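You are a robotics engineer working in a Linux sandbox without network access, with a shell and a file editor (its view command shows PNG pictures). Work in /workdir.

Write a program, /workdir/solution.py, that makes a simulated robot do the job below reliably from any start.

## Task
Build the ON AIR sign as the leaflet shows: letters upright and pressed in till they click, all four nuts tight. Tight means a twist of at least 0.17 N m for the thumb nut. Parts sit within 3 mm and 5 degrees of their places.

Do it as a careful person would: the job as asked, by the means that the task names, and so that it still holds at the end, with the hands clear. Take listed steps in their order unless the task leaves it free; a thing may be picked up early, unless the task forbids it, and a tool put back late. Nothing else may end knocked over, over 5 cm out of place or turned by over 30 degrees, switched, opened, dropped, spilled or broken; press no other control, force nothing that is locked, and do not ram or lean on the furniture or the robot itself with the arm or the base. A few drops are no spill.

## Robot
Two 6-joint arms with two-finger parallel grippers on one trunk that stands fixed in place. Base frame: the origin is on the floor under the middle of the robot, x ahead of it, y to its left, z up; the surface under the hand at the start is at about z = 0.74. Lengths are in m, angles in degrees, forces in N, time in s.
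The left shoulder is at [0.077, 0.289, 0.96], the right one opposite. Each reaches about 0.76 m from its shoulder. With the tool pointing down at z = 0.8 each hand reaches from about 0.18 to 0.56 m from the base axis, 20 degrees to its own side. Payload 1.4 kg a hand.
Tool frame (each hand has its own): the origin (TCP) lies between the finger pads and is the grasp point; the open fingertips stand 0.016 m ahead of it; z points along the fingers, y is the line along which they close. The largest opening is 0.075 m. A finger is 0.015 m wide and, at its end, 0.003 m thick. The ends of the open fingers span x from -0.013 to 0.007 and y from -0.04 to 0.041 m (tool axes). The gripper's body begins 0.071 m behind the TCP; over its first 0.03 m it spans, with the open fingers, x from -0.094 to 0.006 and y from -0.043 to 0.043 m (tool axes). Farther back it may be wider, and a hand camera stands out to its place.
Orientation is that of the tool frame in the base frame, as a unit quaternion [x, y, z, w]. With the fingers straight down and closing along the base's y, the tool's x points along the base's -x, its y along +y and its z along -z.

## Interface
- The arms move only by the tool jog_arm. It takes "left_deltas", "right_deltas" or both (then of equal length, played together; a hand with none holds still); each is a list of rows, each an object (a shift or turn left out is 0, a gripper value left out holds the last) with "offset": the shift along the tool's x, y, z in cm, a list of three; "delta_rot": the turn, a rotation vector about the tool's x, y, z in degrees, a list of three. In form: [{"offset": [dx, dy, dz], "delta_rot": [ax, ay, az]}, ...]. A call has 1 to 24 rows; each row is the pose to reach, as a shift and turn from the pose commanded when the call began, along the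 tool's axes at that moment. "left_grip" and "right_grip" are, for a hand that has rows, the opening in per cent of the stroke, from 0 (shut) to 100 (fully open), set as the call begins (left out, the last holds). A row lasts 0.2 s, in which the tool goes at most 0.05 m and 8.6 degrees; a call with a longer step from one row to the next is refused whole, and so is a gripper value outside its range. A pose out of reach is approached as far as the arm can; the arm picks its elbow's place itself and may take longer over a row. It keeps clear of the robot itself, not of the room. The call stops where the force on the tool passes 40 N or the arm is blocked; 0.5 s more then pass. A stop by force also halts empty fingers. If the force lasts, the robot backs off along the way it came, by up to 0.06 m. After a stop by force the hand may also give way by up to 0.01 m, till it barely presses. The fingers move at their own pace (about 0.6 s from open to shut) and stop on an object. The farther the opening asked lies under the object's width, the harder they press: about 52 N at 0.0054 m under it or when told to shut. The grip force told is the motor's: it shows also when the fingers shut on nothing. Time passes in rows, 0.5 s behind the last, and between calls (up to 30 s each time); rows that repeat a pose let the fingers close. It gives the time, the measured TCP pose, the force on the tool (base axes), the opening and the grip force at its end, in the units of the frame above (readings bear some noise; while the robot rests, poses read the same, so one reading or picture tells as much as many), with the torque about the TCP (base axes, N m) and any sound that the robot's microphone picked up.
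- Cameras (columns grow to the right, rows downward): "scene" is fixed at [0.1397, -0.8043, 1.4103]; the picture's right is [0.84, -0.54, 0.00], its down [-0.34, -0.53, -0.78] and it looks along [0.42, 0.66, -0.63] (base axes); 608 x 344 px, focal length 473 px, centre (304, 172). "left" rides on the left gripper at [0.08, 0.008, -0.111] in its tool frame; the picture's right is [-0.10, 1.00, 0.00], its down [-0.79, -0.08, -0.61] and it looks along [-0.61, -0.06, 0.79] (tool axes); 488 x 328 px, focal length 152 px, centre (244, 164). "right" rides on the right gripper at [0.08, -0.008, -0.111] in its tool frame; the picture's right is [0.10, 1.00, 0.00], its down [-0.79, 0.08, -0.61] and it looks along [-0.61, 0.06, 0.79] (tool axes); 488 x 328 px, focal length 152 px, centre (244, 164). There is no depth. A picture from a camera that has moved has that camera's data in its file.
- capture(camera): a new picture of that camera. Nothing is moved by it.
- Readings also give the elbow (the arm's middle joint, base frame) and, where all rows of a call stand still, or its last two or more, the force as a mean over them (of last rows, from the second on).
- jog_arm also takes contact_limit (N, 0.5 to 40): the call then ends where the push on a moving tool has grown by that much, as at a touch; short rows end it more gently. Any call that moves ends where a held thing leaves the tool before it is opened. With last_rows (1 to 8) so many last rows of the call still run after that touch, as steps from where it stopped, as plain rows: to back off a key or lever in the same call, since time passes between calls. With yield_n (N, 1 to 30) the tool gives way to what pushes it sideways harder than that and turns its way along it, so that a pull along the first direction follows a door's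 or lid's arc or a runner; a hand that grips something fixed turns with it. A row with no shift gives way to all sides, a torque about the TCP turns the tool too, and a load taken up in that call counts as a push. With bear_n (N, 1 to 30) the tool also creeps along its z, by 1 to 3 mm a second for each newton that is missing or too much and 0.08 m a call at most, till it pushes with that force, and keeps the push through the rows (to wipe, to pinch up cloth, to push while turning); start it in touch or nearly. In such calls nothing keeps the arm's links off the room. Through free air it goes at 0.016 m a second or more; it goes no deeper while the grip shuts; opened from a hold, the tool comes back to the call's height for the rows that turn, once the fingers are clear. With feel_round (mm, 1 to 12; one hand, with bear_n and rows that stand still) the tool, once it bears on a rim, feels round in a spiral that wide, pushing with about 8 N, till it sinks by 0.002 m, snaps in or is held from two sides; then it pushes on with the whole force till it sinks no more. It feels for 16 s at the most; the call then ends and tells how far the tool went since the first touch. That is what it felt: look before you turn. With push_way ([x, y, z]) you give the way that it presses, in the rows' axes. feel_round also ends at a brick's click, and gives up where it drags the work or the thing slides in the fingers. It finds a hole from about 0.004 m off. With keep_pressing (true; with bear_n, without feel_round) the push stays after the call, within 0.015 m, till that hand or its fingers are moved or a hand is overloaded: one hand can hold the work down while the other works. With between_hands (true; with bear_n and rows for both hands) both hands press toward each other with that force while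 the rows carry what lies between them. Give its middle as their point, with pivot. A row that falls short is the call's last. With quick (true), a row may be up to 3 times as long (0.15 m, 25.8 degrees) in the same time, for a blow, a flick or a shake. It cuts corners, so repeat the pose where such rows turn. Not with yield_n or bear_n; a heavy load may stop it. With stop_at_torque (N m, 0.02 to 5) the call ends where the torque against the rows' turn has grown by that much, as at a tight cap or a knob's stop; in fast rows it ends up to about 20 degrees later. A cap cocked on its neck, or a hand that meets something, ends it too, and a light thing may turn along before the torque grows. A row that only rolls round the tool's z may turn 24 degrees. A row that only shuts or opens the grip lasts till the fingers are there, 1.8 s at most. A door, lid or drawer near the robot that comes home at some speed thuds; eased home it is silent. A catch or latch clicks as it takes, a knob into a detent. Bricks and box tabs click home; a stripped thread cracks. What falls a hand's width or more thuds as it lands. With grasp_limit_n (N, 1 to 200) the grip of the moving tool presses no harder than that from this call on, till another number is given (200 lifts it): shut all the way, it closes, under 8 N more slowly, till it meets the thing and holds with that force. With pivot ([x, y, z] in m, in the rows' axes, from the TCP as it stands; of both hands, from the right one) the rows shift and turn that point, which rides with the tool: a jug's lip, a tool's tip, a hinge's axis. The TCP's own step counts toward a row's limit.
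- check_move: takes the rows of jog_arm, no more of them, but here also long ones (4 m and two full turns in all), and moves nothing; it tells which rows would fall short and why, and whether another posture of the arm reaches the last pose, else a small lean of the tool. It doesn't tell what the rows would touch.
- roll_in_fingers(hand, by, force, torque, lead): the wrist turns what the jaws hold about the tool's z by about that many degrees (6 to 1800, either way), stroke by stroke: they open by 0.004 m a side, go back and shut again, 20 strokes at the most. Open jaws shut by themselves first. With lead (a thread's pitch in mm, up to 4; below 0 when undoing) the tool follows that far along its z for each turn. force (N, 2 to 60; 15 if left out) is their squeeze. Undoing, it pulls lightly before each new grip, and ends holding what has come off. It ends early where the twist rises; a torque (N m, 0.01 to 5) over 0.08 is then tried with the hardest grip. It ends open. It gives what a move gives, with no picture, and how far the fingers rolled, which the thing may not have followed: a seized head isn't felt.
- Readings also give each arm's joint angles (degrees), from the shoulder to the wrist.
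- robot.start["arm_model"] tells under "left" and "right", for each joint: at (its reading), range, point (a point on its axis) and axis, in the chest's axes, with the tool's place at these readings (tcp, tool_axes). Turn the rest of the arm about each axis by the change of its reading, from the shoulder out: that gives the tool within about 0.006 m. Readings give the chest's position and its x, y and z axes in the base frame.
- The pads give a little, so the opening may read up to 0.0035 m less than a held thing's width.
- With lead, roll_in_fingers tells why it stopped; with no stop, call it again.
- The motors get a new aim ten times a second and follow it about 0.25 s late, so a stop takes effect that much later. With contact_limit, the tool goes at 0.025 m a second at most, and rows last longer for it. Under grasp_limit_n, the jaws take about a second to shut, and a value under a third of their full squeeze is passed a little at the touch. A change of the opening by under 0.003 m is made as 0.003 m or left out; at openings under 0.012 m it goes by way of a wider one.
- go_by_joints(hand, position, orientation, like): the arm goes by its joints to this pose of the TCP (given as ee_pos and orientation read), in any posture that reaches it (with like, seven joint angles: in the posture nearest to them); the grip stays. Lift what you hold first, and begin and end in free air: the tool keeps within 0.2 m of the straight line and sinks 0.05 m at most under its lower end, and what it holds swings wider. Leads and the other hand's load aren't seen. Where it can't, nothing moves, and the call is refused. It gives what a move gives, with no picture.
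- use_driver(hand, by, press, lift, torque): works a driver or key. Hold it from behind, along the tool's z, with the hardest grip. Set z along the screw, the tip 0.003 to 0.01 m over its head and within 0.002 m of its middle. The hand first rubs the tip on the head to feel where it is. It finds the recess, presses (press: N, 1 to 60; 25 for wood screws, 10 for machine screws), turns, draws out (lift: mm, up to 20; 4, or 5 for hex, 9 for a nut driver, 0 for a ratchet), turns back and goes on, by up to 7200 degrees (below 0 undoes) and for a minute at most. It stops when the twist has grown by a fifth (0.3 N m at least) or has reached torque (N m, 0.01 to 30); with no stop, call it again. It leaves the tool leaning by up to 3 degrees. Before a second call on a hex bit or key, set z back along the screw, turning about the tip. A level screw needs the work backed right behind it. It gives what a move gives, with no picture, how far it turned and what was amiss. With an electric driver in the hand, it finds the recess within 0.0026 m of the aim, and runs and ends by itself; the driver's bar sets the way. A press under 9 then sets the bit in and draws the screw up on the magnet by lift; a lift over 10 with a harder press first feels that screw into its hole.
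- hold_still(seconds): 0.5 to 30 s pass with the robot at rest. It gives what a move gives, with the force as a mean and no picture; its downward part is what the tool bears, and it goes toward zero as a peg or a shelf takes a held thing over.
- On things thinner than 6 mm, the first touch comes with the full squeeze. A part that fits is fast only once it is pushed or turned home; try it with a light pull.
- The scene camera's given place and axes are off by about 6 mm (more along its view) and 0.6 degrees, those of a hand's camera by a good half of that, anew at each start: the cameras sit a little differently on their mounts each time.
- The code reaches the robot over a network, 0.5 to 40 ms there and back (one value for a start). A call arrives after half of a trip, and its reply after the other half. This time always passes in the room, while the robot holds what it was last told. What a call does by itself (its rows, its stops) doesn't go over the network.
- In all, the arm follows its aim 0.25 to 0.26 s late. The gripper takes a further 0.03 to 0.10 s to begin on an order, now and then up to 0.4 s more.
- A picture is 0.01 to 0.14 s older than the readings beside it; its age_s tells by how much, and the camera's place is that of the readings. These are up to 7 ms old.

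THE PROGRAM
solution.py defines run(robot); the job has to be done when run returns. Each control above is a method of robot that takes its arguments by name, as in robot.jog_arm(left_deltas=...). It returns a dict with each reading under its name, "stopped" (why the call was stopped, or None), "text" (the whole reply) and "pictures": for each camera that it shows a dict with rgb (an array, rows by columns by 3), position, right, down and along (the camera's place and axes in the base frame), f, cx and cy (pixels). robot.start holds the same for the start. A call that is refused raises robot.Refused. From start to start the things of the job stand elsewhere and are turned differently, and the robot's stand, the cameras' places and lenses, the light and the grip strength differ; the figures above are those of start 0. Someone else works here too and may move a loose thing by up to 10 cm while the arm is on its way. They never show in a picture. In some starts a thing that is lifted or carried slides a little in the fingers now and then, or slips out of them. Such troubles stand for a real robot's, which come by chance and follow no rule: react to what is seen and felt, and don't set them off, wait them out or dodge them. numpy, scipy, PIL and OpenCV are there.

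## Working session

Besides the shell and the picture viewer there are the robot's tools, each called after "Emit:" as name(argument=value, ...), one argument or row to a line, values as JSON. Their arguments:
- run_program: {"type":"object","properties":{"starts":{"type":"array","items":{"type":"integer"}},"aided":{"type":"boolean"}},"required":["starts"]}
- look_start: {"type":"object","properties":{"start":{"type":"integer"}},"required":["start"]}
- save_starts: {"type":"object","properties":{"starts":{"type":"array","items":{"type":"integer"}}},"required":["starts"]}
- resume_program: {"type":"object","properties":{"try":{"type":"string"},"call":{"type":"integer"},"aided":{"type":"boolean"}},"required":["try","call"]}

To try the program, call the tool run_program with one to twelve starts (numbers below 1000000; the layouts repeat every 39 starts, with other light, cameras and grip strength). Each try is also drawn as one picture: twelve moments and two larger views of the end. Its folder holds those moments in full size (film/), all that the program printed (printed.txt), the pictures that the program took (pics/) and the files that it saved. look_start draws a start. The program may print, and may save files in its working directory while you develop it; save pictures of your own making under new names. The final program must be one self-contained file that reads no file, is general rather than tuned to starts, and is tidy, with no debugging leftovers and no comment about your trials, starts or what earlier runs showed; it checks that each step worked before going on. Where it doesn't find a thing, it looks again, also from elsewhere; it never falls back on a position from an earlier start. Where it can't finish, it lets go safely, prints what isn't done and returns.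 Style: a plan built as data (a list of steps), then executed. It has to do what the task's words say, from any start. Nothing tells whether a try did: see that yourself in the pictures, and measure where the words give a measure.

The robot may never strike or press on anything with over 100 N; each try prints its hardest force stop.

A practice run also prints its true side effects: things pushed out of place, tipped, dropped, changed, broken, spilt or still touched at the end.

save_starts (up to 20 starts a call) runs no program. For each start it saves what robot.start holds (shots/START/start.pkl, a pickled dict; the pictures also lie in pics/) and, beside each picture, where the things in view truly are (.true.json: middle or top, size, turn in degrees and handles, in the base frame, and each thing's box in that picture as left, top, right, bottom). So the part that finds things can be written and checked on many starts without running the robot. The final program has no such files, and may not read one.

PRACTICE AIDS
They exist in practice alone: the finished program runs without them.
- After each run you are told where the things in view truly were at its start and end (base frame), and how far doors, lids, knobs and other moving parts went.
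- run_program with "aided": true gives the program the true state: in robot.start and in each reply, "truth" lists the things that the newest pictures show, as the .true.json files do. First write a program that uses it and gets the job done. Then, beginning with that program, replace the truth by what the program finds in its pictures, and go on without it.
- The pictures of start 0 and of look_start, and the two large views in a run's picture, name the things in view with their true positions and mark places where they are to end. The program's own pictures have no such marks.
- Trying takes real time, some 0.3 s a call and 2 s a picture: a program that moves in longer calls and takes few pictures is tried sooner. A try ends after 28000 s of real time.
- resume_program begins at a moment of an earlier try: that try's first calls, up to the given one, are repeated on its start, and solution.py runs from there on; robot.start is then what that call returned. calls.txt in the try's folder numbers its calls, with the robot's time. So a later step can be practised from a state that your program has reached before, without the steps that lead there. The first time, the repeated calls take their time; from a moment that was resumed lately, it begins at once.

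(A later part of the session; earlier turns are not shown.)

```bash
cd /workdir && wc src/*.py && cat build.py && cat src/g_cover.py
```

```text
   285   1628  11927 src/a_geometry.py
   526   3694  29895 src/b_vision.py
   142   1087   8629 src/b_vision2.py
   318   1887  16406 src/c_arm.py
   240   1697  13933 src/d_bench.py
   159   1095   8264 src/e_route.py
   609   3674  32887 src/f_hands.py
   276   1731  14353 src/g_cover.py
    55    273   2643 src/h_steps.py
    80    482   4046 src/i_nuts.py
    43    177   1612 src/z_plan.py
  2733  17425 144595 total
import glob,sys
src=''.join(open(f).read() for f in sorted(glob.glob('/workdir/src/*.py')))
open('/workdir/core.py','w').write(src)
if len(sys.argv)>1:
    open('/workdir/solution.py','w').write(src+(''.join('\n\n'+open(f).read() for f in sys.argv[1:]) if sys.argv[1]!='final' else ''))
    import subprocess,tempfile
    with tempfile.TemporaryDirectory() as d: print(subprocess.run([sys.executable,'-c','import runpy;runpy.run_path("/workdir/solution.py")["run"];print("import ok")'],cwd=d,capture_output=True,text=True,stderr=None) if 0 else subprocess.getoutput(f'cd {d} && {sys.executable} -c \'import runpy;runpy.run_path("/workdir/solution.py")["run"];print("import ok")\' 2>&1 | tail -4'))


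# ---------------------------------------------------------------------------------------------
# The cover: pinched by its top edge, leant on the far studs, let down on a finger, nudged home
# ---------------------------------------------------------------------------------------------

COVER_BITE = 0.025
COVER_OPENING = 0.036
COVER_EASED = 0.006
SLIDES, PULLS = np.unique(np.outer((-1, 1), (0, 0.04, 0.07, 0.15, 0.19, 0.225))), (0, -0.016, 0.016, -0.032, 0.032)
COVER_ON_STUDS = STUD_TOP + COVER_THICKNESS / 2
COVER_RIM = along(COVER[[1, 3, 7, 5, 1]], 0.02)[0]
HOLES = np.array([(x, y, -COVER_THICKNESS / 2) for x, y in STUDS])
LEANS, TILTS = np.array([0, 4, 8, 12, 16, 20, 25]), np.array([8, 12, 16, 20, 24, 28, 32])


def cover_holds():
    """Tool poses on the cover's top edge that keep the hand's body off it, and how much each strains the pinch."""
    poses, costs = [], []
    for x, slant, flip in itertools.product(np.arange(-0.12, 0.121, 0.02), range(-80, 81, 10), (0, 180)):
        pose = turn(Z, slant) @ turn(X, -90) @ turn(Z, flip)
        pose = shift(x, COVER[0, 1] + COVER_BITE - carry(pose, FINGER_FACE)[:, 1].max()) @ pose
        balls = carry(pose, HAND_BALLS[:, :3])
        if (norm((np.abs(balls) - COVER[-1]).clip(0)) - HAND_BALLS[:, 3]).min() > 0.004 and pose[1, 3] > COVER[0, 1] - 0.002:
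            poses.append(pose)
            costs.append((x / 0.04) ** 2 + abs(slant) / 40)
    return np.array(poses), np.array(costs)


def facing(pose):
    """A pose, or its twin, with the y axis pointing away from the robot."""
    return pose @ turn(Z, 180 * (pose[0, 1] < 0))


def tipped_cover(stand, lean):
    """The cover's pose (or poses) when its stand is tipped toward the robot."""
    return facing(stand) @ shift(y=STAND[0, 1]) @ turn(X, lean) @ shift(y=-STAND[0, 1]) @ COVER_IN_STAND


def leaning_cover(case, tilt):
    """The cover's pose (or poses) with its far holes over the far studs and its near edge raised."""
    far = STUDS[0][1]
    return facing(case) @ shift(0, far, STUD_TOP) @ turn(X, -tilt) @ shift(0, -far, COVER_THICKNESS / 2)


def letting_down(case, hold, tilt, steeper, bite=COVER_BITE):
    """The tool's poses when, with open jaws, the lower finger has let the cover down flat, has sunk from
    under it, and has been drawn out while turning `steeper`."""
    flat, near = leaning_cover(case, 0), np.array([0, COVER[0, 1], COVER[0, 2]])
    edge = flat @ shift(*near) @ turn(X, -tilt)
    opened = shift(z=(STROKE - COVER_THICKNESS) / 2) @ shift(*-near) @ hold
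    tip = shift(z=-0.008) @ edge @ shift(y=bite)
    out = shift(*(-(bite * np.cos(np.radians(tilt)) + 0.007) * flat[:3, 1])) @ tip @ turn(X, -steeper)
    return edge @ opened, shift(z=-0.008) @ edge @ opened, out @ shift(y=-bite) @ opened


def cover_costs(hands, arm, tools, opening):
    return hands.costs(arm, tools, opening, "cover", (0.001, 0.012, 2.2))


def laying_ways(hands, arm, holds):
    """For each hold, the cost of laying the cover with it, the tilt and how much steeper the hand leaves."""
    case, steepers = hands.bench.case, np.array([0, 12, 24, 36])
    lean = cover_costs(hands, arm, leaning_cover(case, TILTS)[:, None] @ holds, COVER_THICKNESS) + (TILTS[:, None] / 16) ** 3
    costs = np.full((len(TILTS), len(steepers), len(holds)), np.inf)
    for index, tilt in enumerate(TILTS):
        useful = np.isfinite(lean[index])
        if useful.any():
            ways = np.array([letting_down(case, holds[useful], tilt, steeper) for steeper in steepers])
            sunk, out = (cover_costs(hands, arm, tools, STROKE) for tools in (ways[0, 1], ways[:, 2]))
            costs[index][:, useful] = lean[index, useful] + 0.5 * (sunk + out) + steepers[:, None] / 24
    tilt, steeper = np.unravel_index(costs.reshape(-1, len(holds)).argmin(axis=0), costs.shape[:2])
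    return costs.min(axis=(0, 1)), TILTS[tilt], steepers[steeper]


def taking_way(hands):
    """The arm that takes the cover, its hold, how far it has to tip the stand to reach, and how it lays it."""
    (holds, hold_costs), ways = cover_holds(), []
    for arm in hands.arms:
        pinched = tipped_cover(hands.bench.stand, LEANS)[:, None] @ holds
        met = pinched.copy()
        met[..., :3, 3] = place_of(pinched[0])
        take = cover_costs(hands, arm, met, COVER_OPENING) + (LEANS[:, None] / 6) ** 1.5
        take += 0.5 * strain(arm.joints_for(shift(-0.006, 0, 0.025) @ met))
        useful = np.flatnonzero(np.isfinite(take.min(axis=0)))
        if len(useful):
            costs, tilts, steepers = laying_ways(hands, arm, holds[useful])
            costs += take.min(axis=0)[useful] + hold_costs[useful]
            best = costs.argmin()
            ways.append((costs[best], arm, holds[useful[best]], LEANS[take[:, useful[best]].argmin()], (tilts[best], steepers[best])))
    cost, *way = min(ways, key=lambda way: way[0], default=[np.inf])
    if not np.isfinite(cost):
        raise Setback("the cover cannot be reached")
    return way


def see_cover(hands, arm, expected):
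    """The pose of the cover, over the case or on it, in the case's frame. `expected` is in that frame too."""
    view, other = arm.picture(), hands.other(arm)
    hand = [carry(other.tool, shape) for shape in [on_finger(FINGER, sign, other.opening) for sign in (-1, 1)] + [GRIPPER_BODY]]
    fits = []
    for x, y in itertools.product((0, -0.012, 0.012, -0.024, 0.024), (0, -0.012, 0.012)):
        start = hands.bench.case @ expected @ shift(x, y)
        fits.append(fit_cover(view, PANE, start, spread(0.008, (5, 2, 3)), hand, (8, 5, 3, 2, 1.5)))
        if fits[0].share() > 0.85:
            break
    fit = max(fits, key=lambda fit: fit.agreed.sum())
    if fit.agreed.sum() < 35 or fit.share() < 0.6:
        raise Setback("the cover is not seen where it should be")
    seen = inverse(view.tool) @ fit.pose
    case = hands.bench.see_case(arm, view, hand, fit.pose)
    return inverse(hands.bench.case if case is None else case) @ view.tool @ seen


def pinch_cover(hands, arm, hold, lean):
    """Shuts the fingers on the top edge of the standing cover."""
    bench = hands.bench
    pinched = tipped_cover(bench.stand, lean) @ hold
    met = frame(pinched[:3, :3], place_of(tipped_cover(bench.stand, 0) @ hold))
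    above = arm.way_up(arm.joints_for(met), met[2, 3] + 0.04)
    hands.travel(arm, above[-1], COVER_OPENING)
    before = bench.stand
    if not bench.see_stand([hands.watch(carry(before @ COVER_IN_STAND, COVER_RIM), [hands.other(arm)]).picture()]):
        raise Setback("the cover is not where it was")
    if flat_gap(before, bench.stand) > 0.008:
        raise Setback("the cover has been moved")
    hands.rest(hands.other(arm))
    arm.follow(above[::-1])
    arm.follow(arm.line(pinched), opening=0, rest=3, grasp_limit_n=200)
    if not 0.001 < arm.opening < 0.008:
        raise Setback("the cover is not in the fingers")


def shifting_ways(hands):
    """The ways to shift the standing cover along its stand and, with the stand, across, that touch nothing else.
    Each is a cost, the arm, its hold, and how far the cover has then been slid and the stand moved in all."""
    bench, (holds, hold_costs) = hands.bench, cover_holds()
    things = [(bench.case, CASE), (bench.leaflet, LEAFLET)] + [(part.pose, shape_of(part.kind)) for part in bench.loose]
    things = spatial.KDTree(np.vstack([carry(pose, surface_points(corners, 0.005))[:, :2] for pose, corners in things]))
    blocks = carry(shift(*-bench.slid) @ bench.stand, np.vstack([surface_points(piece) for piece in STAND_PIECES]))
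    edge, tools = carry(bench.stand @ COVER_IN_STAND, COVER_RIM), tipped_cover(bench.stand, 0) @ holds

    def costs_after(by):
        return np.array([cover_costs(hands, arm, shift(*by) @ tools, COVER_OPENING) +
                         0.5 * strain(arm.joints_for(shift(*by + (-0.006, 0, 0.025)) @ tools)) for arm in hands.arms])

    at_first = costs_after(np.zeros(3)) + hold_costs
    for slid, moved in itertools.product(np.outer(SLIDES, bench.stand[:3, X]), np.outer(PULLS, bench.stand[:3, Y])):
        by = slid - bench.slid + moved - bench.moved
        gaps = [things.query(np.vstack([blocks + share * (moved - bench.moved), edge + share * by])[:, :2])[0].min() for share in np.linspace(0, 1, 12)]
        costs = at_first + costs_after(by)
        if norm(by) > 0.01 and min(gaps) >= min(gaps[0] - 0.001, 0.008) and np.isfinite(costs.min()):
            yield costs.min() / 4 + 30 * norm(by), *hands.cheapest(costs, holds, ""), slid, moved


def make_room(hands, trouble):
    """Shifts the standing cover if that lessens some trouble, given as a function. Tells whether it did."""
    bench, least, best = hands.bench, trouble() - 3, None
    before = bench.stand, bench.slid, bench.moved
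    for cost, arm, hold, slid, moved in list(shifting_ways(hands)) if bench.cover_in_stand else ():
        bench.shift_cover(slid, moved)
        cost += trouble()
        bench.stand, bench.slid, bench.moved = before
        if cost < least:
            least, best = cost, (arm, hold, slid, moved)
    if best is None:
        return False
    arm, hold, slid, moved = best
    pinch_cover(hands, arm, hold, 0)
    start, by = arm.tool, slid - bench.slid + moved - bench.moved
    arm.glide(shift(z=COVER_EASED) @ start)
    arm.glide(shift(*by[:2], COVER_EASED) @ start, pace=0.15, rest=2)
    arm.glide(shift(*by) @ start)
    bench.shift_cover(slid, moved)
    arm.grip(COVER_OPENING)
    arm.rise(0.04)
    hands.rest(arm)
    bench.see_stand([hands.watch(carry(bench.stand @ COVER_IN_STAND, COVER_RIM), hands.arms).picture()])
    return True


def take_cover(hands):
    """Draws the cover out of its stand."""
    arm, hold, lean, laying = taking_way(hands)
    pinch_cover(hands, arm, hold, lean)
    arm.load, hands.bench.cover_in_stand = Load("cover", inverse(hold), COVER_THICKNESS, laying=laying), False
    arm.rise(0.035)


def lay_cover(hands, arm):
    """Leans the held cover on the far studs, opens the jaws to let it down, and draws the lower finger out."""
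    bench, watcher = hands.bench, hands.other(arm)

    def way():
        hold, (tilt, steeper) = inverse(arm.load.pose), arm.load.laying
        bite = max(COVER_BITE, carry(hold, FINGER_FACE)[:, 1].max() - COVER[0, 1])
        return leaning_cover(bench.case, tilt) @ hold, letting_down(bench.case, hold, tilt, steeper, bite)

    hands.travel(arm, arm.joints_for(shift(z=0.022) @ way()[0]))
    hands.watch(carry(arm.tool @ arm.load.pose, COVER_RIM), [watcher])
    for height, tolerance in ((0.012, 0.004), (0.005, 0.0015)):
        cover = see_cover(hands, watcher, inverse(bench.case) @ arm.tool @ arm.load.pose)
        arm.load.pose = inverse(arm.tool) @ bench.case @ cover
        leaning, (flat, sunk, out) = way()
        Descent(arm, shift(z=height) @ leaning, carry(arm.load.pose, HOLES)).alight((tolerance, 0.003))
    hands.rest(watcher)
    arm.glide(shift(z=-0.002) @ leaning)
    for share, pose in zip((1 / 3, 2 / 3, 1), between(leaning, flat, 3)):
        arm.glide(pose, opening=COVER_THICKNESS + share * (STROKE - COVER_THICKNESS))
    arm.load, bench.cover = None, shift(z=COVER_ON_STUDS)
    arm.glide(sunk)
    arm.glide(out)
    arm.rise(0.05)


def hole_errors(cover):
    """For a cover's pose in the case's frame, the way from each hole to its seat on a stud."""
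    return HOLES * (1, 1, 0) + (0, 0, COVER_SEAT) - carry(cover, HOLES)


def nudge_cover(hands, holes, way, beyond):
    """Pushes the cover's edge with the side of the fingertips, one way along an axis of the case, until
    some of its holes have dropped or gone a little beyond their studs."""
    bench, depth = hands.bench, 0.008
    edge = carry(bench.case @ bench.cover, np.where(way, -way * COVER[-1], HOLES[holes].mean(axis=0) * (0.9, 0.9, -1)))
    ahead = bench.case[:3, :3] @ way
    tips = carry(PRESSES, np.vstack([on_finger(FINGER_BALLS[:, :3], sign, 0) for sign in (-1, 1)]))
    tools = PRESSES.copy()
    tools[:, :3, 3] += edge - (0, 0, depth) - np.outer(np.where(tips[..., 2] < depth + 0.002, tips @ ahead, -1).max(axis=1) + 0.009, ahead)
    costs = [hands.press_costs(arm, tools) + PRESS_TILTS / 15 for arm in hands.arms]
    arm, tool = hands.cheapest(costs, tools, "the cover's edge cannot be reached")
    hands.travel(arm, hands.hover(arm, tool, 0.03), 0.0)
    watcher = hands.watch(carry(bench.case @ bench.cover, COVER_RIM), [hands.other(arm)])
    arm.glide(tool)
    arm.glide(shift(*(0.004 * ahead)) @ tool)
    per_metre = (arm.joints_for(shift(*(0.01 * ahead)) @ tool) - arm.joints_for(tool)) / 0.01
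    for _ in range(16):
        bench.cover = see_cover(hands, watcher, bench.cover)
        errors = hole_errors(bench.cover)[holes].mean(axis=0)
        left = errors @ way + beyond
        if left < 0.0004 or errors[2] > -0.005 or place_of(arm.tool - tool) @ ahead > 0.035:
            break
        arm.send([arm.joints + arm.lead + per_metre * np.clip(0.6 * left, 0.001, 0.005)])
    arm.glide(shift(*(-0.004 * ahead)) @ arm.tool)
    arm.follow(arm.way_up(arm.joints, tool[2, 3] + 0.03))
    bench.cover = see_cover(hands, watcher, bench.cover)
    hands.rest(watcher)


def seat_cover(hands):
    """Nudges the cover wherever it still lies on a stud, until its holes have dropped over all four."""
    bench = hands.bench
    for arm in hands.arms:
        hands.rest(arm)
    bench.cover = see_cover(hands, hands.watch(carry(bench.case @ bench.cover, COVER_RIM), hands.arms), bench.cover)
    for _ in range(14):
        errors = hole_errors(bench.cover)
        if np.abs(errors).max() < 0.004:
            return
        raised = errors[:, 2] < errors[:, 2].min() + 0.006
        ends = [raised & (side * HOLES[:, 0] > 0) for side in (-1, 1)]
        choices = [(raised, X)] + [(end, Y) for end in ends if end.any()]
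        holes, axis = max(choices, key=lambda choice: abs(errors[choice[0], choice[1]].mean()))
        error = errors[holes, axis].mean()
        nudge_cover(hands, holes, np.sign(error) * np.eye(3)[axis], 0.001 * (abs(error) < 0.001))
    raise Setback("the cover does not drop over the studs")


def fit_cover_on_studs(hands):
    """Brings the cover from wherever it is to its seat on the sleeves."""
    if hands.bench.cover_in_stand:
        take_cover(hands)
    for arm in hands.arms:
        if arm.load:
            lay_cover(hands, arm)
    seat_cover(hands)
```

```bash
cd /workdir && cat src/z_plan.py src/h_steps.py
```

```text
# ---------------------------------------------------------------------------------------------
# The plan, in the order of the leaflet
# ---------------------------------------------------------------------------------------------

@dataclass(frozen=True)
class Step:
    title: str
    action: object
    arguments: tuple = ()


PLAN = ([Step("find the case and the parts", Hands.survey)] +
        [Step(f"press in the letter {letter}", fit_letter, (letter,)) for letter in POCKETS] +
        [Step(f"put a sleeve on stud {stud + 1}", fit_sleeve, (stud,)) for stud in range(len(STUDS))] +
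        [Step("lay the cover over the studs", fit_cover_on_studs)] +
        [Step(f"tighten a nut on stud {stud + 1}", fit_nut, (stud,)) for stud in range(len(STUDS))])
TRIES = 8


def carry_out(hands, step):
    """Tries a step, and after each setback frees the hands and looks round again. Tells whether it was done."""
    for attempt in range(TRIES):
        try:
            if attempt:
                hands.recover()
            step.action(hands, *step.arguments)
            return True
        except (Setback, hands.robot.Refused, ValueError) as setback:
            print(f"Setback ({step.title}): {setback}")
    return False


def run(robot):
    hands, left = Hands(robot), list(PLAN)
    while left and carry_out(hands, left[0]):
        left.pop(0)
    try:
        hands.finish()
    except (Setback, robot.Refused, ValueError) as setback:
        print(f"The hands are not back at rest: {setback}")
    print("Not done: " + "; ".join(step.title for step in left) if left else "The sign is built.")


# ---------------------------------------------------------------------------------------------
# The steps of the leaflet
# ---------------------------------------------------------------------------------------------

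def press_letter(hands, seat):
    """Presses the shut fingertips on the middle of a tile, harder and harder, until it clicks."""
    top = shift(z=TUBE_HEIGHT + TUBE_WIDTH / 2) @ seat
    point = place_of(hands.bench.case @ top)
    costs = [hands.press_costs(arm, shift(*point) @ PRESSES) + PRESS_TILTS / 8 + 20 * norm(point - foot_of(arm.side)) for arm in hands.arms]
    arm, press = hands.cheapest(costs, PRESSES, "the tile cannot be reached")
    hands.travel(arm, hands.hover(arm, shift(*point) @ press, 0.02), 0.0)
    point = place_of(hands.look(arm)[1] @ top)
    Descent(arm, shift(*point) @ press).touch(0.0025)
    start, per_newton = arm.joints, arm.give_under(np.array([0, 0, -1]), point)
    steady = min(28, MOST_GIVE / np.abs(per_newton[1]))
    for force in (*np.linspace(12, steady, 5), steady + 10):
        if hands.clicked or not arm.send([start + force * per_newton], rest=2):
            break
    arm.send([start])
    arm.rise(0.03)


def fit_letter(hands, letter):
    """Sets a tile into its pocket and presses it until it clicks."""
    bench, seat = hands.bench, shift(POCKETS[letter], 0, POCKET_FLOOR)
    if not hands.clicked and not bench.unpressed:
        arm, twin = hands.fetch(letter, seat)
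        hands.lower(arm, twin, CASE_TOP - POCKET_FLOOR)
        hands.release(arm)
    bench.loose, bench.unpressed = [part for part in bench.loose if part.kind != letter], True
    if not hands.clicked:
        press_letter(hands, seat)
    bench.unpressed = False
    if not hands.clicked:
        raise Setback(f"the {letter} has not clicked")
    bench.fitted.append(Part(letter, seat))
    for arm in hands.arms:
        arm.heard_click = False


def fit_sleeve(hands, stud):
    """Slides a sleeve down a stud, unless one is there already."""
    if hands.bench.fitted_at("sleeve", shift(*STUDS[stud])):
        return
    arm, seat = hands.fetch("sleeve", shift(*STUDS[stud], CASE_TOP))
    hands.lower(arm, seat, STUD_TOP - CASE_TOP)
    arm.glide(shift(z=TABLE + CASE_TOP + 0.002 - (arm.tool @ arm.load.pose)[2, 3]) @ arm.tool)
    hands.release(arm)
    if not ring_on_stud("sleeve", stud, *hands.look(arm)):
        watcher = hands.watch(carry(hands.bench.case @ seat, shape_of("sleeve")), [arm])
        if ring_on_stud("sleeve", stud, *hands.look(watcher)) is False:
            raise Setback("the sleeve is not on its stud")
    hands.bench.fitted.append(Part("sleeve", seat))
```

```bash
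cd /workdir && cat src/f_hands.py | head -330
```

```text
# ---------------------------------------------------------------------------------------------
# Looking round, travelling, picking up and putting down
# ---------------------------------------------------------------------------------------------

# Where the left tool goes to look round, as x, y, z, yaw and outward tilt. The first is its place of rest.
LOOKOUTS = [(0.28, 0.42, 0.93, 0, 0), (0.46, 0.44, 0.92, 30, 10), (0.58, 0.32, 0.92, -10, 30),
            (0.52, 0.10, 0.93, -20, 20), (0.40, 0.10, 0.92, -90, 0), (0.36, 0.08, 0.93, 0, 5)]
PICK_ROOM, RELEASE_ROOM = 0.018, 0.005
HOVER = 0.04
SETTING_PITCH = 17
GRIP_FORCE, DRAG_FORCE = 35, 4.5
PECKS = 24


def lookout_pose(arm, x, y, z, yaw, tilt):
    return shift(x, arm.side * y, z) @ turn(Z, arm.side * yaw) @ turn(Y, -tilt) @ DOWN


def lookout(arm, *place):
    return arm.joints_for(lookout_pose(arm, *place))


@dataclass(eq=False)
class Load:
    """A part in the fingers. Its pose in the tool frame is `pose` as last seen, and `felt` as told by touch.
    `laying` holds the angles at which the cover is to be let down."""
    kind: str
    pose: np.ndarray
    width: float
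    felt: np.ndarray = None
    laying: tuple = ()


class Search:
    """Where a seat may lie from where it is seen, along the tool's x and y, given the pecks that missed it."""
    SPOTS = np.mgrid[-0.0048:0.005:0.0004, -0.0036:0.004:0.0004].reshape(2, -1).T
    CATCHES = np.exp(-0.5 * (norm(SPOTS[:, None] - SPOTS) / 0.0008) ** 2)

    def __init__(self):
        self.chances = (1 + norm(self.SPOTS / (0.002, 0.0012)) ** 2) ** -2.5
        self.drift = np.zeros(2)

    @property
    def aim(self):
        """The likeliest spot, less what the arm tends to land off its aim."""
        return self.SPOTS[np.argmax(self.CATCHES @ self.chances)] - self.drift

    def missed(self, landing):
        self.drift = self.drift + 0.35 * np.clip(landing - self.aim - self.drift, -0.002, 0.002)
        self.chances = self.chances * (1 - 0.75 * special.ndtr((0.0009 - norm(self.SPOTS - landing)) / 0.0003))


class Hands:
    def __init__(self, robot):
        self.robot = robot
        self.arms = [Arm(robot, name) for name in SIDES]
        self.bench = Bench(self.arms)
        self.mishaps = []

    def other(self, arm):
        return self.arms[1 - self.arms.index(arm)]

    @property
    def clicked(self):
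        """Whether the letter now being fitted has been heard to click home."""
        return len(self.bench.letters) < len(POCKETS) and any(arm.heard_click for arm in self.arms)

    def lookouts(self, arm):
        """The postures from which an arm looks round, slightly different ones after each mishap."""
        random = np.random.default_rng(len(self.mishaps))
        for place in LOOKOUTS:
            joints = lookout(arm, *(place + random.uniform(-1, 1, 5) * (0.04, 0.05, 0, 25, 5)))
            fit = self.mishaps and strain(joints) < 3 and (self.bench.leaflet is None or self.gaps(arm, joints[None], STROKE)[0] > 0.018)
            yield joints if fit else lookout(arm, *place)

    def survey(self):
        """Looks round with both hands, calibrates the arms on the case and finds everything."""
        bench, views = self.bench, {}
        for arm in self.arms:
            arm.follow([lookout(arm, *LOOKOUTS[0])], opening=STROKE)
        for arm in self.arms:
            views[arm] = []
            for joints in self.lookouts(arm):
                arm.follow([joints])
                views[arm].append(arm.picture())
            arm.learn_mount(views[arm])
            fits = [(find_case(arm.aim_view(view), 1), view) for view in views[arm][3:]]
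            if not any(fit for fit, _ in fits):
                raise Setback("the case is not to be seen")
            fit, first = max((pair for pair in fits if pair[0]), key=lambda pair: pair[0].agreed.sum())
            if bench.case is None:
                bench.calibration.loosen_case(0, 0, fit.pose)
            bench.calibration.update(arm, first, fit)
            bench.case = bench.calibration.case
            for view in views[arm][::-1]:
                if view is not first:
                    bench.see_case(arm, arm.aim_view(view))
            case = bench.case @ turn(Z, 180 * (bench.case[1, 0] * arm.side < 0))
            for reach, yaw, tilt in ((0.04, -60, 10), (0.12, 50, 10), (0.08, 0, 5)):
                x, y, _ = carry(case, (reach, 0, 0))
                for back in np.arange(0, 0.2, 0.02):
                    joints = lookout(arm, x + 0.02 - back, y * arm.side, 0.885, yaw, tilt + 100 * back)
                    if strain(joints) < 3:
                        arm.follow([joints])
                        views[arm].append(arm.picture())
                        bench.see_case(arm, views[arm][-1])
                        break
            arm.follow([lookout(arm, *LOOKOUTS[0])])
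        views = [arm.aim_view(view) for arm in self.arms for view in views[arm]]
        if not bench.see_stand(views):
            raise Setback("the cover is not to be seen")
        bench.leaflet = find_leaflet(views, bench.stand[0, 3])
        bench.see_table(views)
        for view in views:
            bench.see_parts(view)
        for kind in RINGS:
            bench.decoys[kind] = [(spot, score / 2) for spot, score in bench.ring_spots(views, kind)[1]]
        bench.surveyed = True

    def look_round(self):
        """Looks at the case, the stand and the parts afresh."""
        views = []
        for arm in self.arms:
            for joints in self.lookouts(arm):
                self.travel(arm, joints)
                views.append((arm, *self.look(arm)))
            self.rest(arm)
        self.bench.see_studs([(view, case) for _, view, case in views])
        views = [arm.aim_view(view) for arm, view, _ in views]
        if self.bench.cover_in_stand:
            self.bench.see_stand(views)
        self.bench.loose = [part for part in self.bench.loose if not part.doubtful]
        for view in views:
            self.bench.see_parts(view)
        self.bench.see_stray_tiles(views)
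        for kind in set(self.bench.missing) & set(RINGS):
            self.bench.see_stray_ring(views, kind)

    def withdraw(self):
        """Sets down what the hands still hold, and takes them to rest, the upper one first."""
        for arm in sorted(self.arms, key=lambda arm: -arm.tool[2, 3]):
            if arm.load and not arm.holds_load():
                self.bench.missing[arm.load.kind].append(arm.tool[:2, 3])
                arm.load = None
            if arm.clamping and not arm.load:
                arm.grip(arm.opening + PICK_ROOM)
            if arm.load and self.clicked:
                self.release(arm)
            arm.rise(min(0.04, TABLE + 0.11 - arm.tool[2, 3]))
            if arm.load and arm.load.kind != "cover":
                self.set_aside(arm)
            if not arm.load:
                self.rest(arm)

    def recover(self):
        """Notes where the hands were when something went wrong, frees them and looks round."""
        self.mishaps += [(arm, arm.tool) for arm in self.arms]
        if self.bench.leaflet is not None:
            self.withdraw()
            if not any(arm.load for arm in self.arms):
                self.look_round()

    def finish(self):
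        """Frees the hands for good: what cannot be set aside is lowered until it is borne, and let go."""
        try:
            self.withdraw()
        finally:
            for arm in [arm for arm in self.arms if arm.load]:
                path = arm.line(shift(z=TABLE - carry(arm.tool @ arm.load.pose, shape_of(arm.load.kind))[:, 2].min()) @ arm.tool)
                arm.follow([arm.joints, *path[joint_room(path) > 0]], contact_limit=8)
                self.release(arm, STROKE)
                self.rest(arm)

    def inspect(self, part, views):
        """Measures a stray part anew, above all in the first of some views."""
        if part.kind in RINGS:
            pose, unexplained = see_tumbled(views, part.kind, part.middle, self.bench.level_at, part.pose[:3, Z] * (not part.doubtful))
        else:
            pose, unexplained = fit_tile(views[0], part.kind, part.pose, spread(0.008, 8), views[0].gripper, (3, 2, 1.2, 0.6, 0, 0, 0)), 0
        part.pose = part.pose if pose is None else pose
        if pose is None or unexplained > 0.7 or self.bench.at_stud(part.middle):
            self.bench.loose.remove(part)
            raise Setback(f"the fallen {part.kind} is not where it was")

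    def salvage_costs(self, part):
        """The holds on a stray part, and for each arm the cost of taking it so and turning it toward upright."""
        holds, settings = holds_on_stray(part.kind, part.pose), turn(Y, -np.array(PITCHES)) @ DOWN
        rests = [unrest(part.kind, settings @ inverse(hold.pose)).min() + abs(hold.pitch) / 10 for hold in holds]
        return holds, np.array([self.hold_costs(arm, part.pose[None], holds, PICK_ROOM, part)[:, 0] + rests for arm in self.arms])

    def salvage_way(self, part, arms):
        holds, costs = self.salvage_costs(part)
        costs[[arm not in arms for arm in self.arms]] = np.inf
        return self.cheapest(costs, holds, f"the fallen {part.kind} cannot be taken")

    def stands(self, part, view):
        """Whether a stray part stands on the table after all, and a view shows it just as it shows the others."""
        if part.pose[2, 3] > TABLE + 0.004 or lean_of(part.pose) > 6:
            return False
        pose = shift(*part.pose[:2, 3], TABLE) @ turn(Z, yaw_of(part.pose))
        if part.kind in POCKETS or any(flat_gap(pose, seen) < 0.006 for _, seen in find_rings(view, part.kind, view.gripper, [pose])):
            part.pose, part.astray, part.doubtful = pose, False, False
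        return not part.astray

    def salvage(self, part):
        """Looks closely at a stray part and, unless it stands on the table after all, takes it and sets it aside."""
        self.bench.missing.setdefault(part.kind, [])
        self.bench.decoys[part.kind].append((part.middle, 0.4))
        views = [self.look(self.watch(carry(part.pose, shape_of(part.kind)), self.arms))[0]]
        self.inspect(part, views)
        if self.stands(part, views[0]):
            return
        if np.isinf(self.salvage_costs(part)[1]).all():
            make_room(self, lambda: self.salvage_costs(part)[1].min())
        arm, hold = self.salvage_way(part, self.arms)
        self.travel(arm, self.hover(arm, part.pose @ hold.pose), hold.width + PICK_ROOM)
        views.insert(0, self.look(arm)[0])
        self.inspect(part, views)
        hold = self.salvage_way(part, [arm])[1]
        self.travel(arm, self.hover(arm, part.pose @ hold.pose), hold.width + PICK_ROOM)
        if part.kind in RINGS:
            self.seize(arm, part, part.pose, hold, views[0], -0.007)
        else:
            descent = Descent(arm, part.pose @ hold.pose)
            descent.alight((0.004, 0.004), 0.008)
            self.take(descent, part, part.pose, hold)
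        self.set_aside(arm)

    def cheapest(self, costs, choices, failure):
        """The arm and the choice with the least cost, of a row of costs for each arm."""
        if not np.isfinite(np.min(costs)):
            raise Setback(failure)
        side, index = np.unravel_index(np.argmin(costs), np.shape(costs))
        return self.arms[side], choices[index]

    def set_aside(self, arm):
        """Puts the held part down on a free spot near by, as upright as the hand can. If that is not upright,
        the spot lets the hand take it again from either side and turn it on."""
        load, spots = arm.load, self.bench.bare[self.bench.room_at(self.bench.bare) > 0.045]
        spots = spots[np.argsort(norm(spots - arm.tool[:2, 3]))]
        places = (np.array([shift(*spot, TABLE) for spot in np.vstack([spots[:15], spots[15:400:8]])])[:, None] @ twins_of("nut")).reshape(-1, 4, 4)
        settings = {hold.pitch: hold.pose for hold in holds_of(load.kind)[:len(PITCHES)]}
        rests = {pitch: unrest(load.kind, pose @ load.pose) + abs(pitch) / 10 for pitch, pose in settings.items()}

        def costs_at(pitch):
            return self.costs(arm, places @ settings[pitch], load.width + PICK_ROOM, None, (0.001, 0.005, 8))

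        for pitch in sorted((pitch for pitch in PITCHES if np.isfinite(rests[pitch])), key=rests.get):
            costs = costs_at(pitch)
            effort = costs + 10 * norm(places[:, :2, 3] - arm.tool[:2, 3]) + np.abs(arm.joints_for(places @ settings[pitch]) - arm.joints).max(axis=1) / 90
            if tumble_of(load.kind, settings[pitch] @ load.pose) > 45:
                effort += np.minimum(costs_at(min(PITCHES)) + costs_at(max(PITCHES)), 10)
            if costs.min() < 5:
                return self.put_down(arm, places[np.argmin(np.where(costs < 5, effort, np.inf))] @ settings[pitch])
        raise Setback(f"there is no room to put the {load.kind} down")

    def gaps(self, arm, joints, opening, but=None):
        """The clearance of an empty hand at some postures, once the other arm has gone to rest."""
        other = self.other(arm)
        return clearance(arm, joints, opening, self.bench.obstacles(but), other, lookout(other, *LOOKOUTS[0]))

    def gaps_now(self, arm, joints):
        """The clearance at some postures with both hands as they are."""
        other = self.other(arm)
        points = arm.load and carry(arm.load.pose, surface_points(shape_of(arm.load.kind)))
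        held = [(other.tool @ other.load.pose, shape_of(other.load.kind))] if other.load else []
        return clearance(arm, joints, arm.opening, self.bench.obstacles() + held, other, other.joints, points)

    def travel(self, arm, goal, opening=None):
        """Takes an arm to a posture by a clear way. The other one goes to rest first, unless it holds something."""
        if not self.other(arm).load:
            self.rest(self.other(arm))
        if opening is not None and opening < arm.opening - 0.002:
            arm.grip(opening)
        self.go(arm, goal)
        if opening is not None and opening > arm.opening + 0.002:
            arm.grip(opening)

    def go(self, arm, goal):
        path = route(arm, goal, lambda joints: self.gaps_now(arm, joints))
        if path is None:
            raise Setback("no clear way")
        if not arm.follow(path):
            raise Setback("the arm was stopped on its way")

    def rest(self, arm):
        goal = lookout(arm, *LOOKOUTS[0])
        if np.abs(arm.joints - goal).max() > 5:
            self.go(arm, goal)

    def viewpoint(self, arm, points):
        """The posture from which an arm's camera shows most of some points, and how well (0 if not at all)."""
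        x, y = points[:, :2].mean(axis=0)
        places = itertools.product(x + np.array([-0.12, -0.06, 0, 0.06]), y * arm.side + np.array([-0.05, 0.03, 0.11, 0.19, 0.27]),
                                   (0.86, 0.9, 0.94), range(-90, 91, 30), (0, 15, 30))
        joints = arm.joints_for(np.array([lookout_pose(arm, *place) for place in places]))
        joints = joints[strain(joints) < 2]
        if not len(joints):
            return None, 0.0
        cameras = arm.true_pose(joints) @ arm.mount
        local = carry(inverse(cameras), points)
        across, down = np.moveaxis(local[..., :2] / np.maximum(local[..., 2:], 1e-3), -1, 0)
        shown = (np.abs(across) < 1.4) & (down > -0.95) & (down < np.where(np.abs(across) > 0.75, 0.35, -0.2))
        quality = shown * np.minimum((place_of(cameras)[:, None] - points)[..., 2] / norm(local) ** 2, 6) / 6
        balls, radii, _ = arm_balls(self.other(arm), self.other(arm).joints[None], self.other(arm).opening)
        best = None, 0.0
        for index in np.argsort(-quality.mean(axis=1)):
            if quality[index].mean() <= best[1]:
                break
            rays = points - place_of(cameras[index])
            offsets = balls[0, radii > 0.004] - place_of(cameras[index])
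            shares = np.clip(offsets @ rays.T / norm(rays) ** 2, 0, 1)
            free = (norm(offsets[:, None] - shares[..., None] * rays) > radii[radii > 0.004, None] + 0.005).all(axis=0)
            if (quality[index] * free).mean() > best[1] and self.gaps_now(arm, joints[index, None])[0] > 0.018:
                best = joints[index], (quality[index] * free).mean()
        return best

    def watch(self, points, arms):
        """Sends that one of these arms to look at some points which will see them best, and returns it."""
        (joints, quality), arm = max(((self.viewpoint(arm, points), arm) for arm in arms), key=lambda pair: pair[0][1])
        if not quality:
            raise Setback("there is no place to look from")
        self.go(arm, joints)
        return arm

    def costs(self, arm, tools, opening, but, tightness):
        """How awkward tool poses are, how tight, and how like those at which something has gone wrong.
        `tightness` gives the least gap, an ample gap, and the cost of having only the least."""
```

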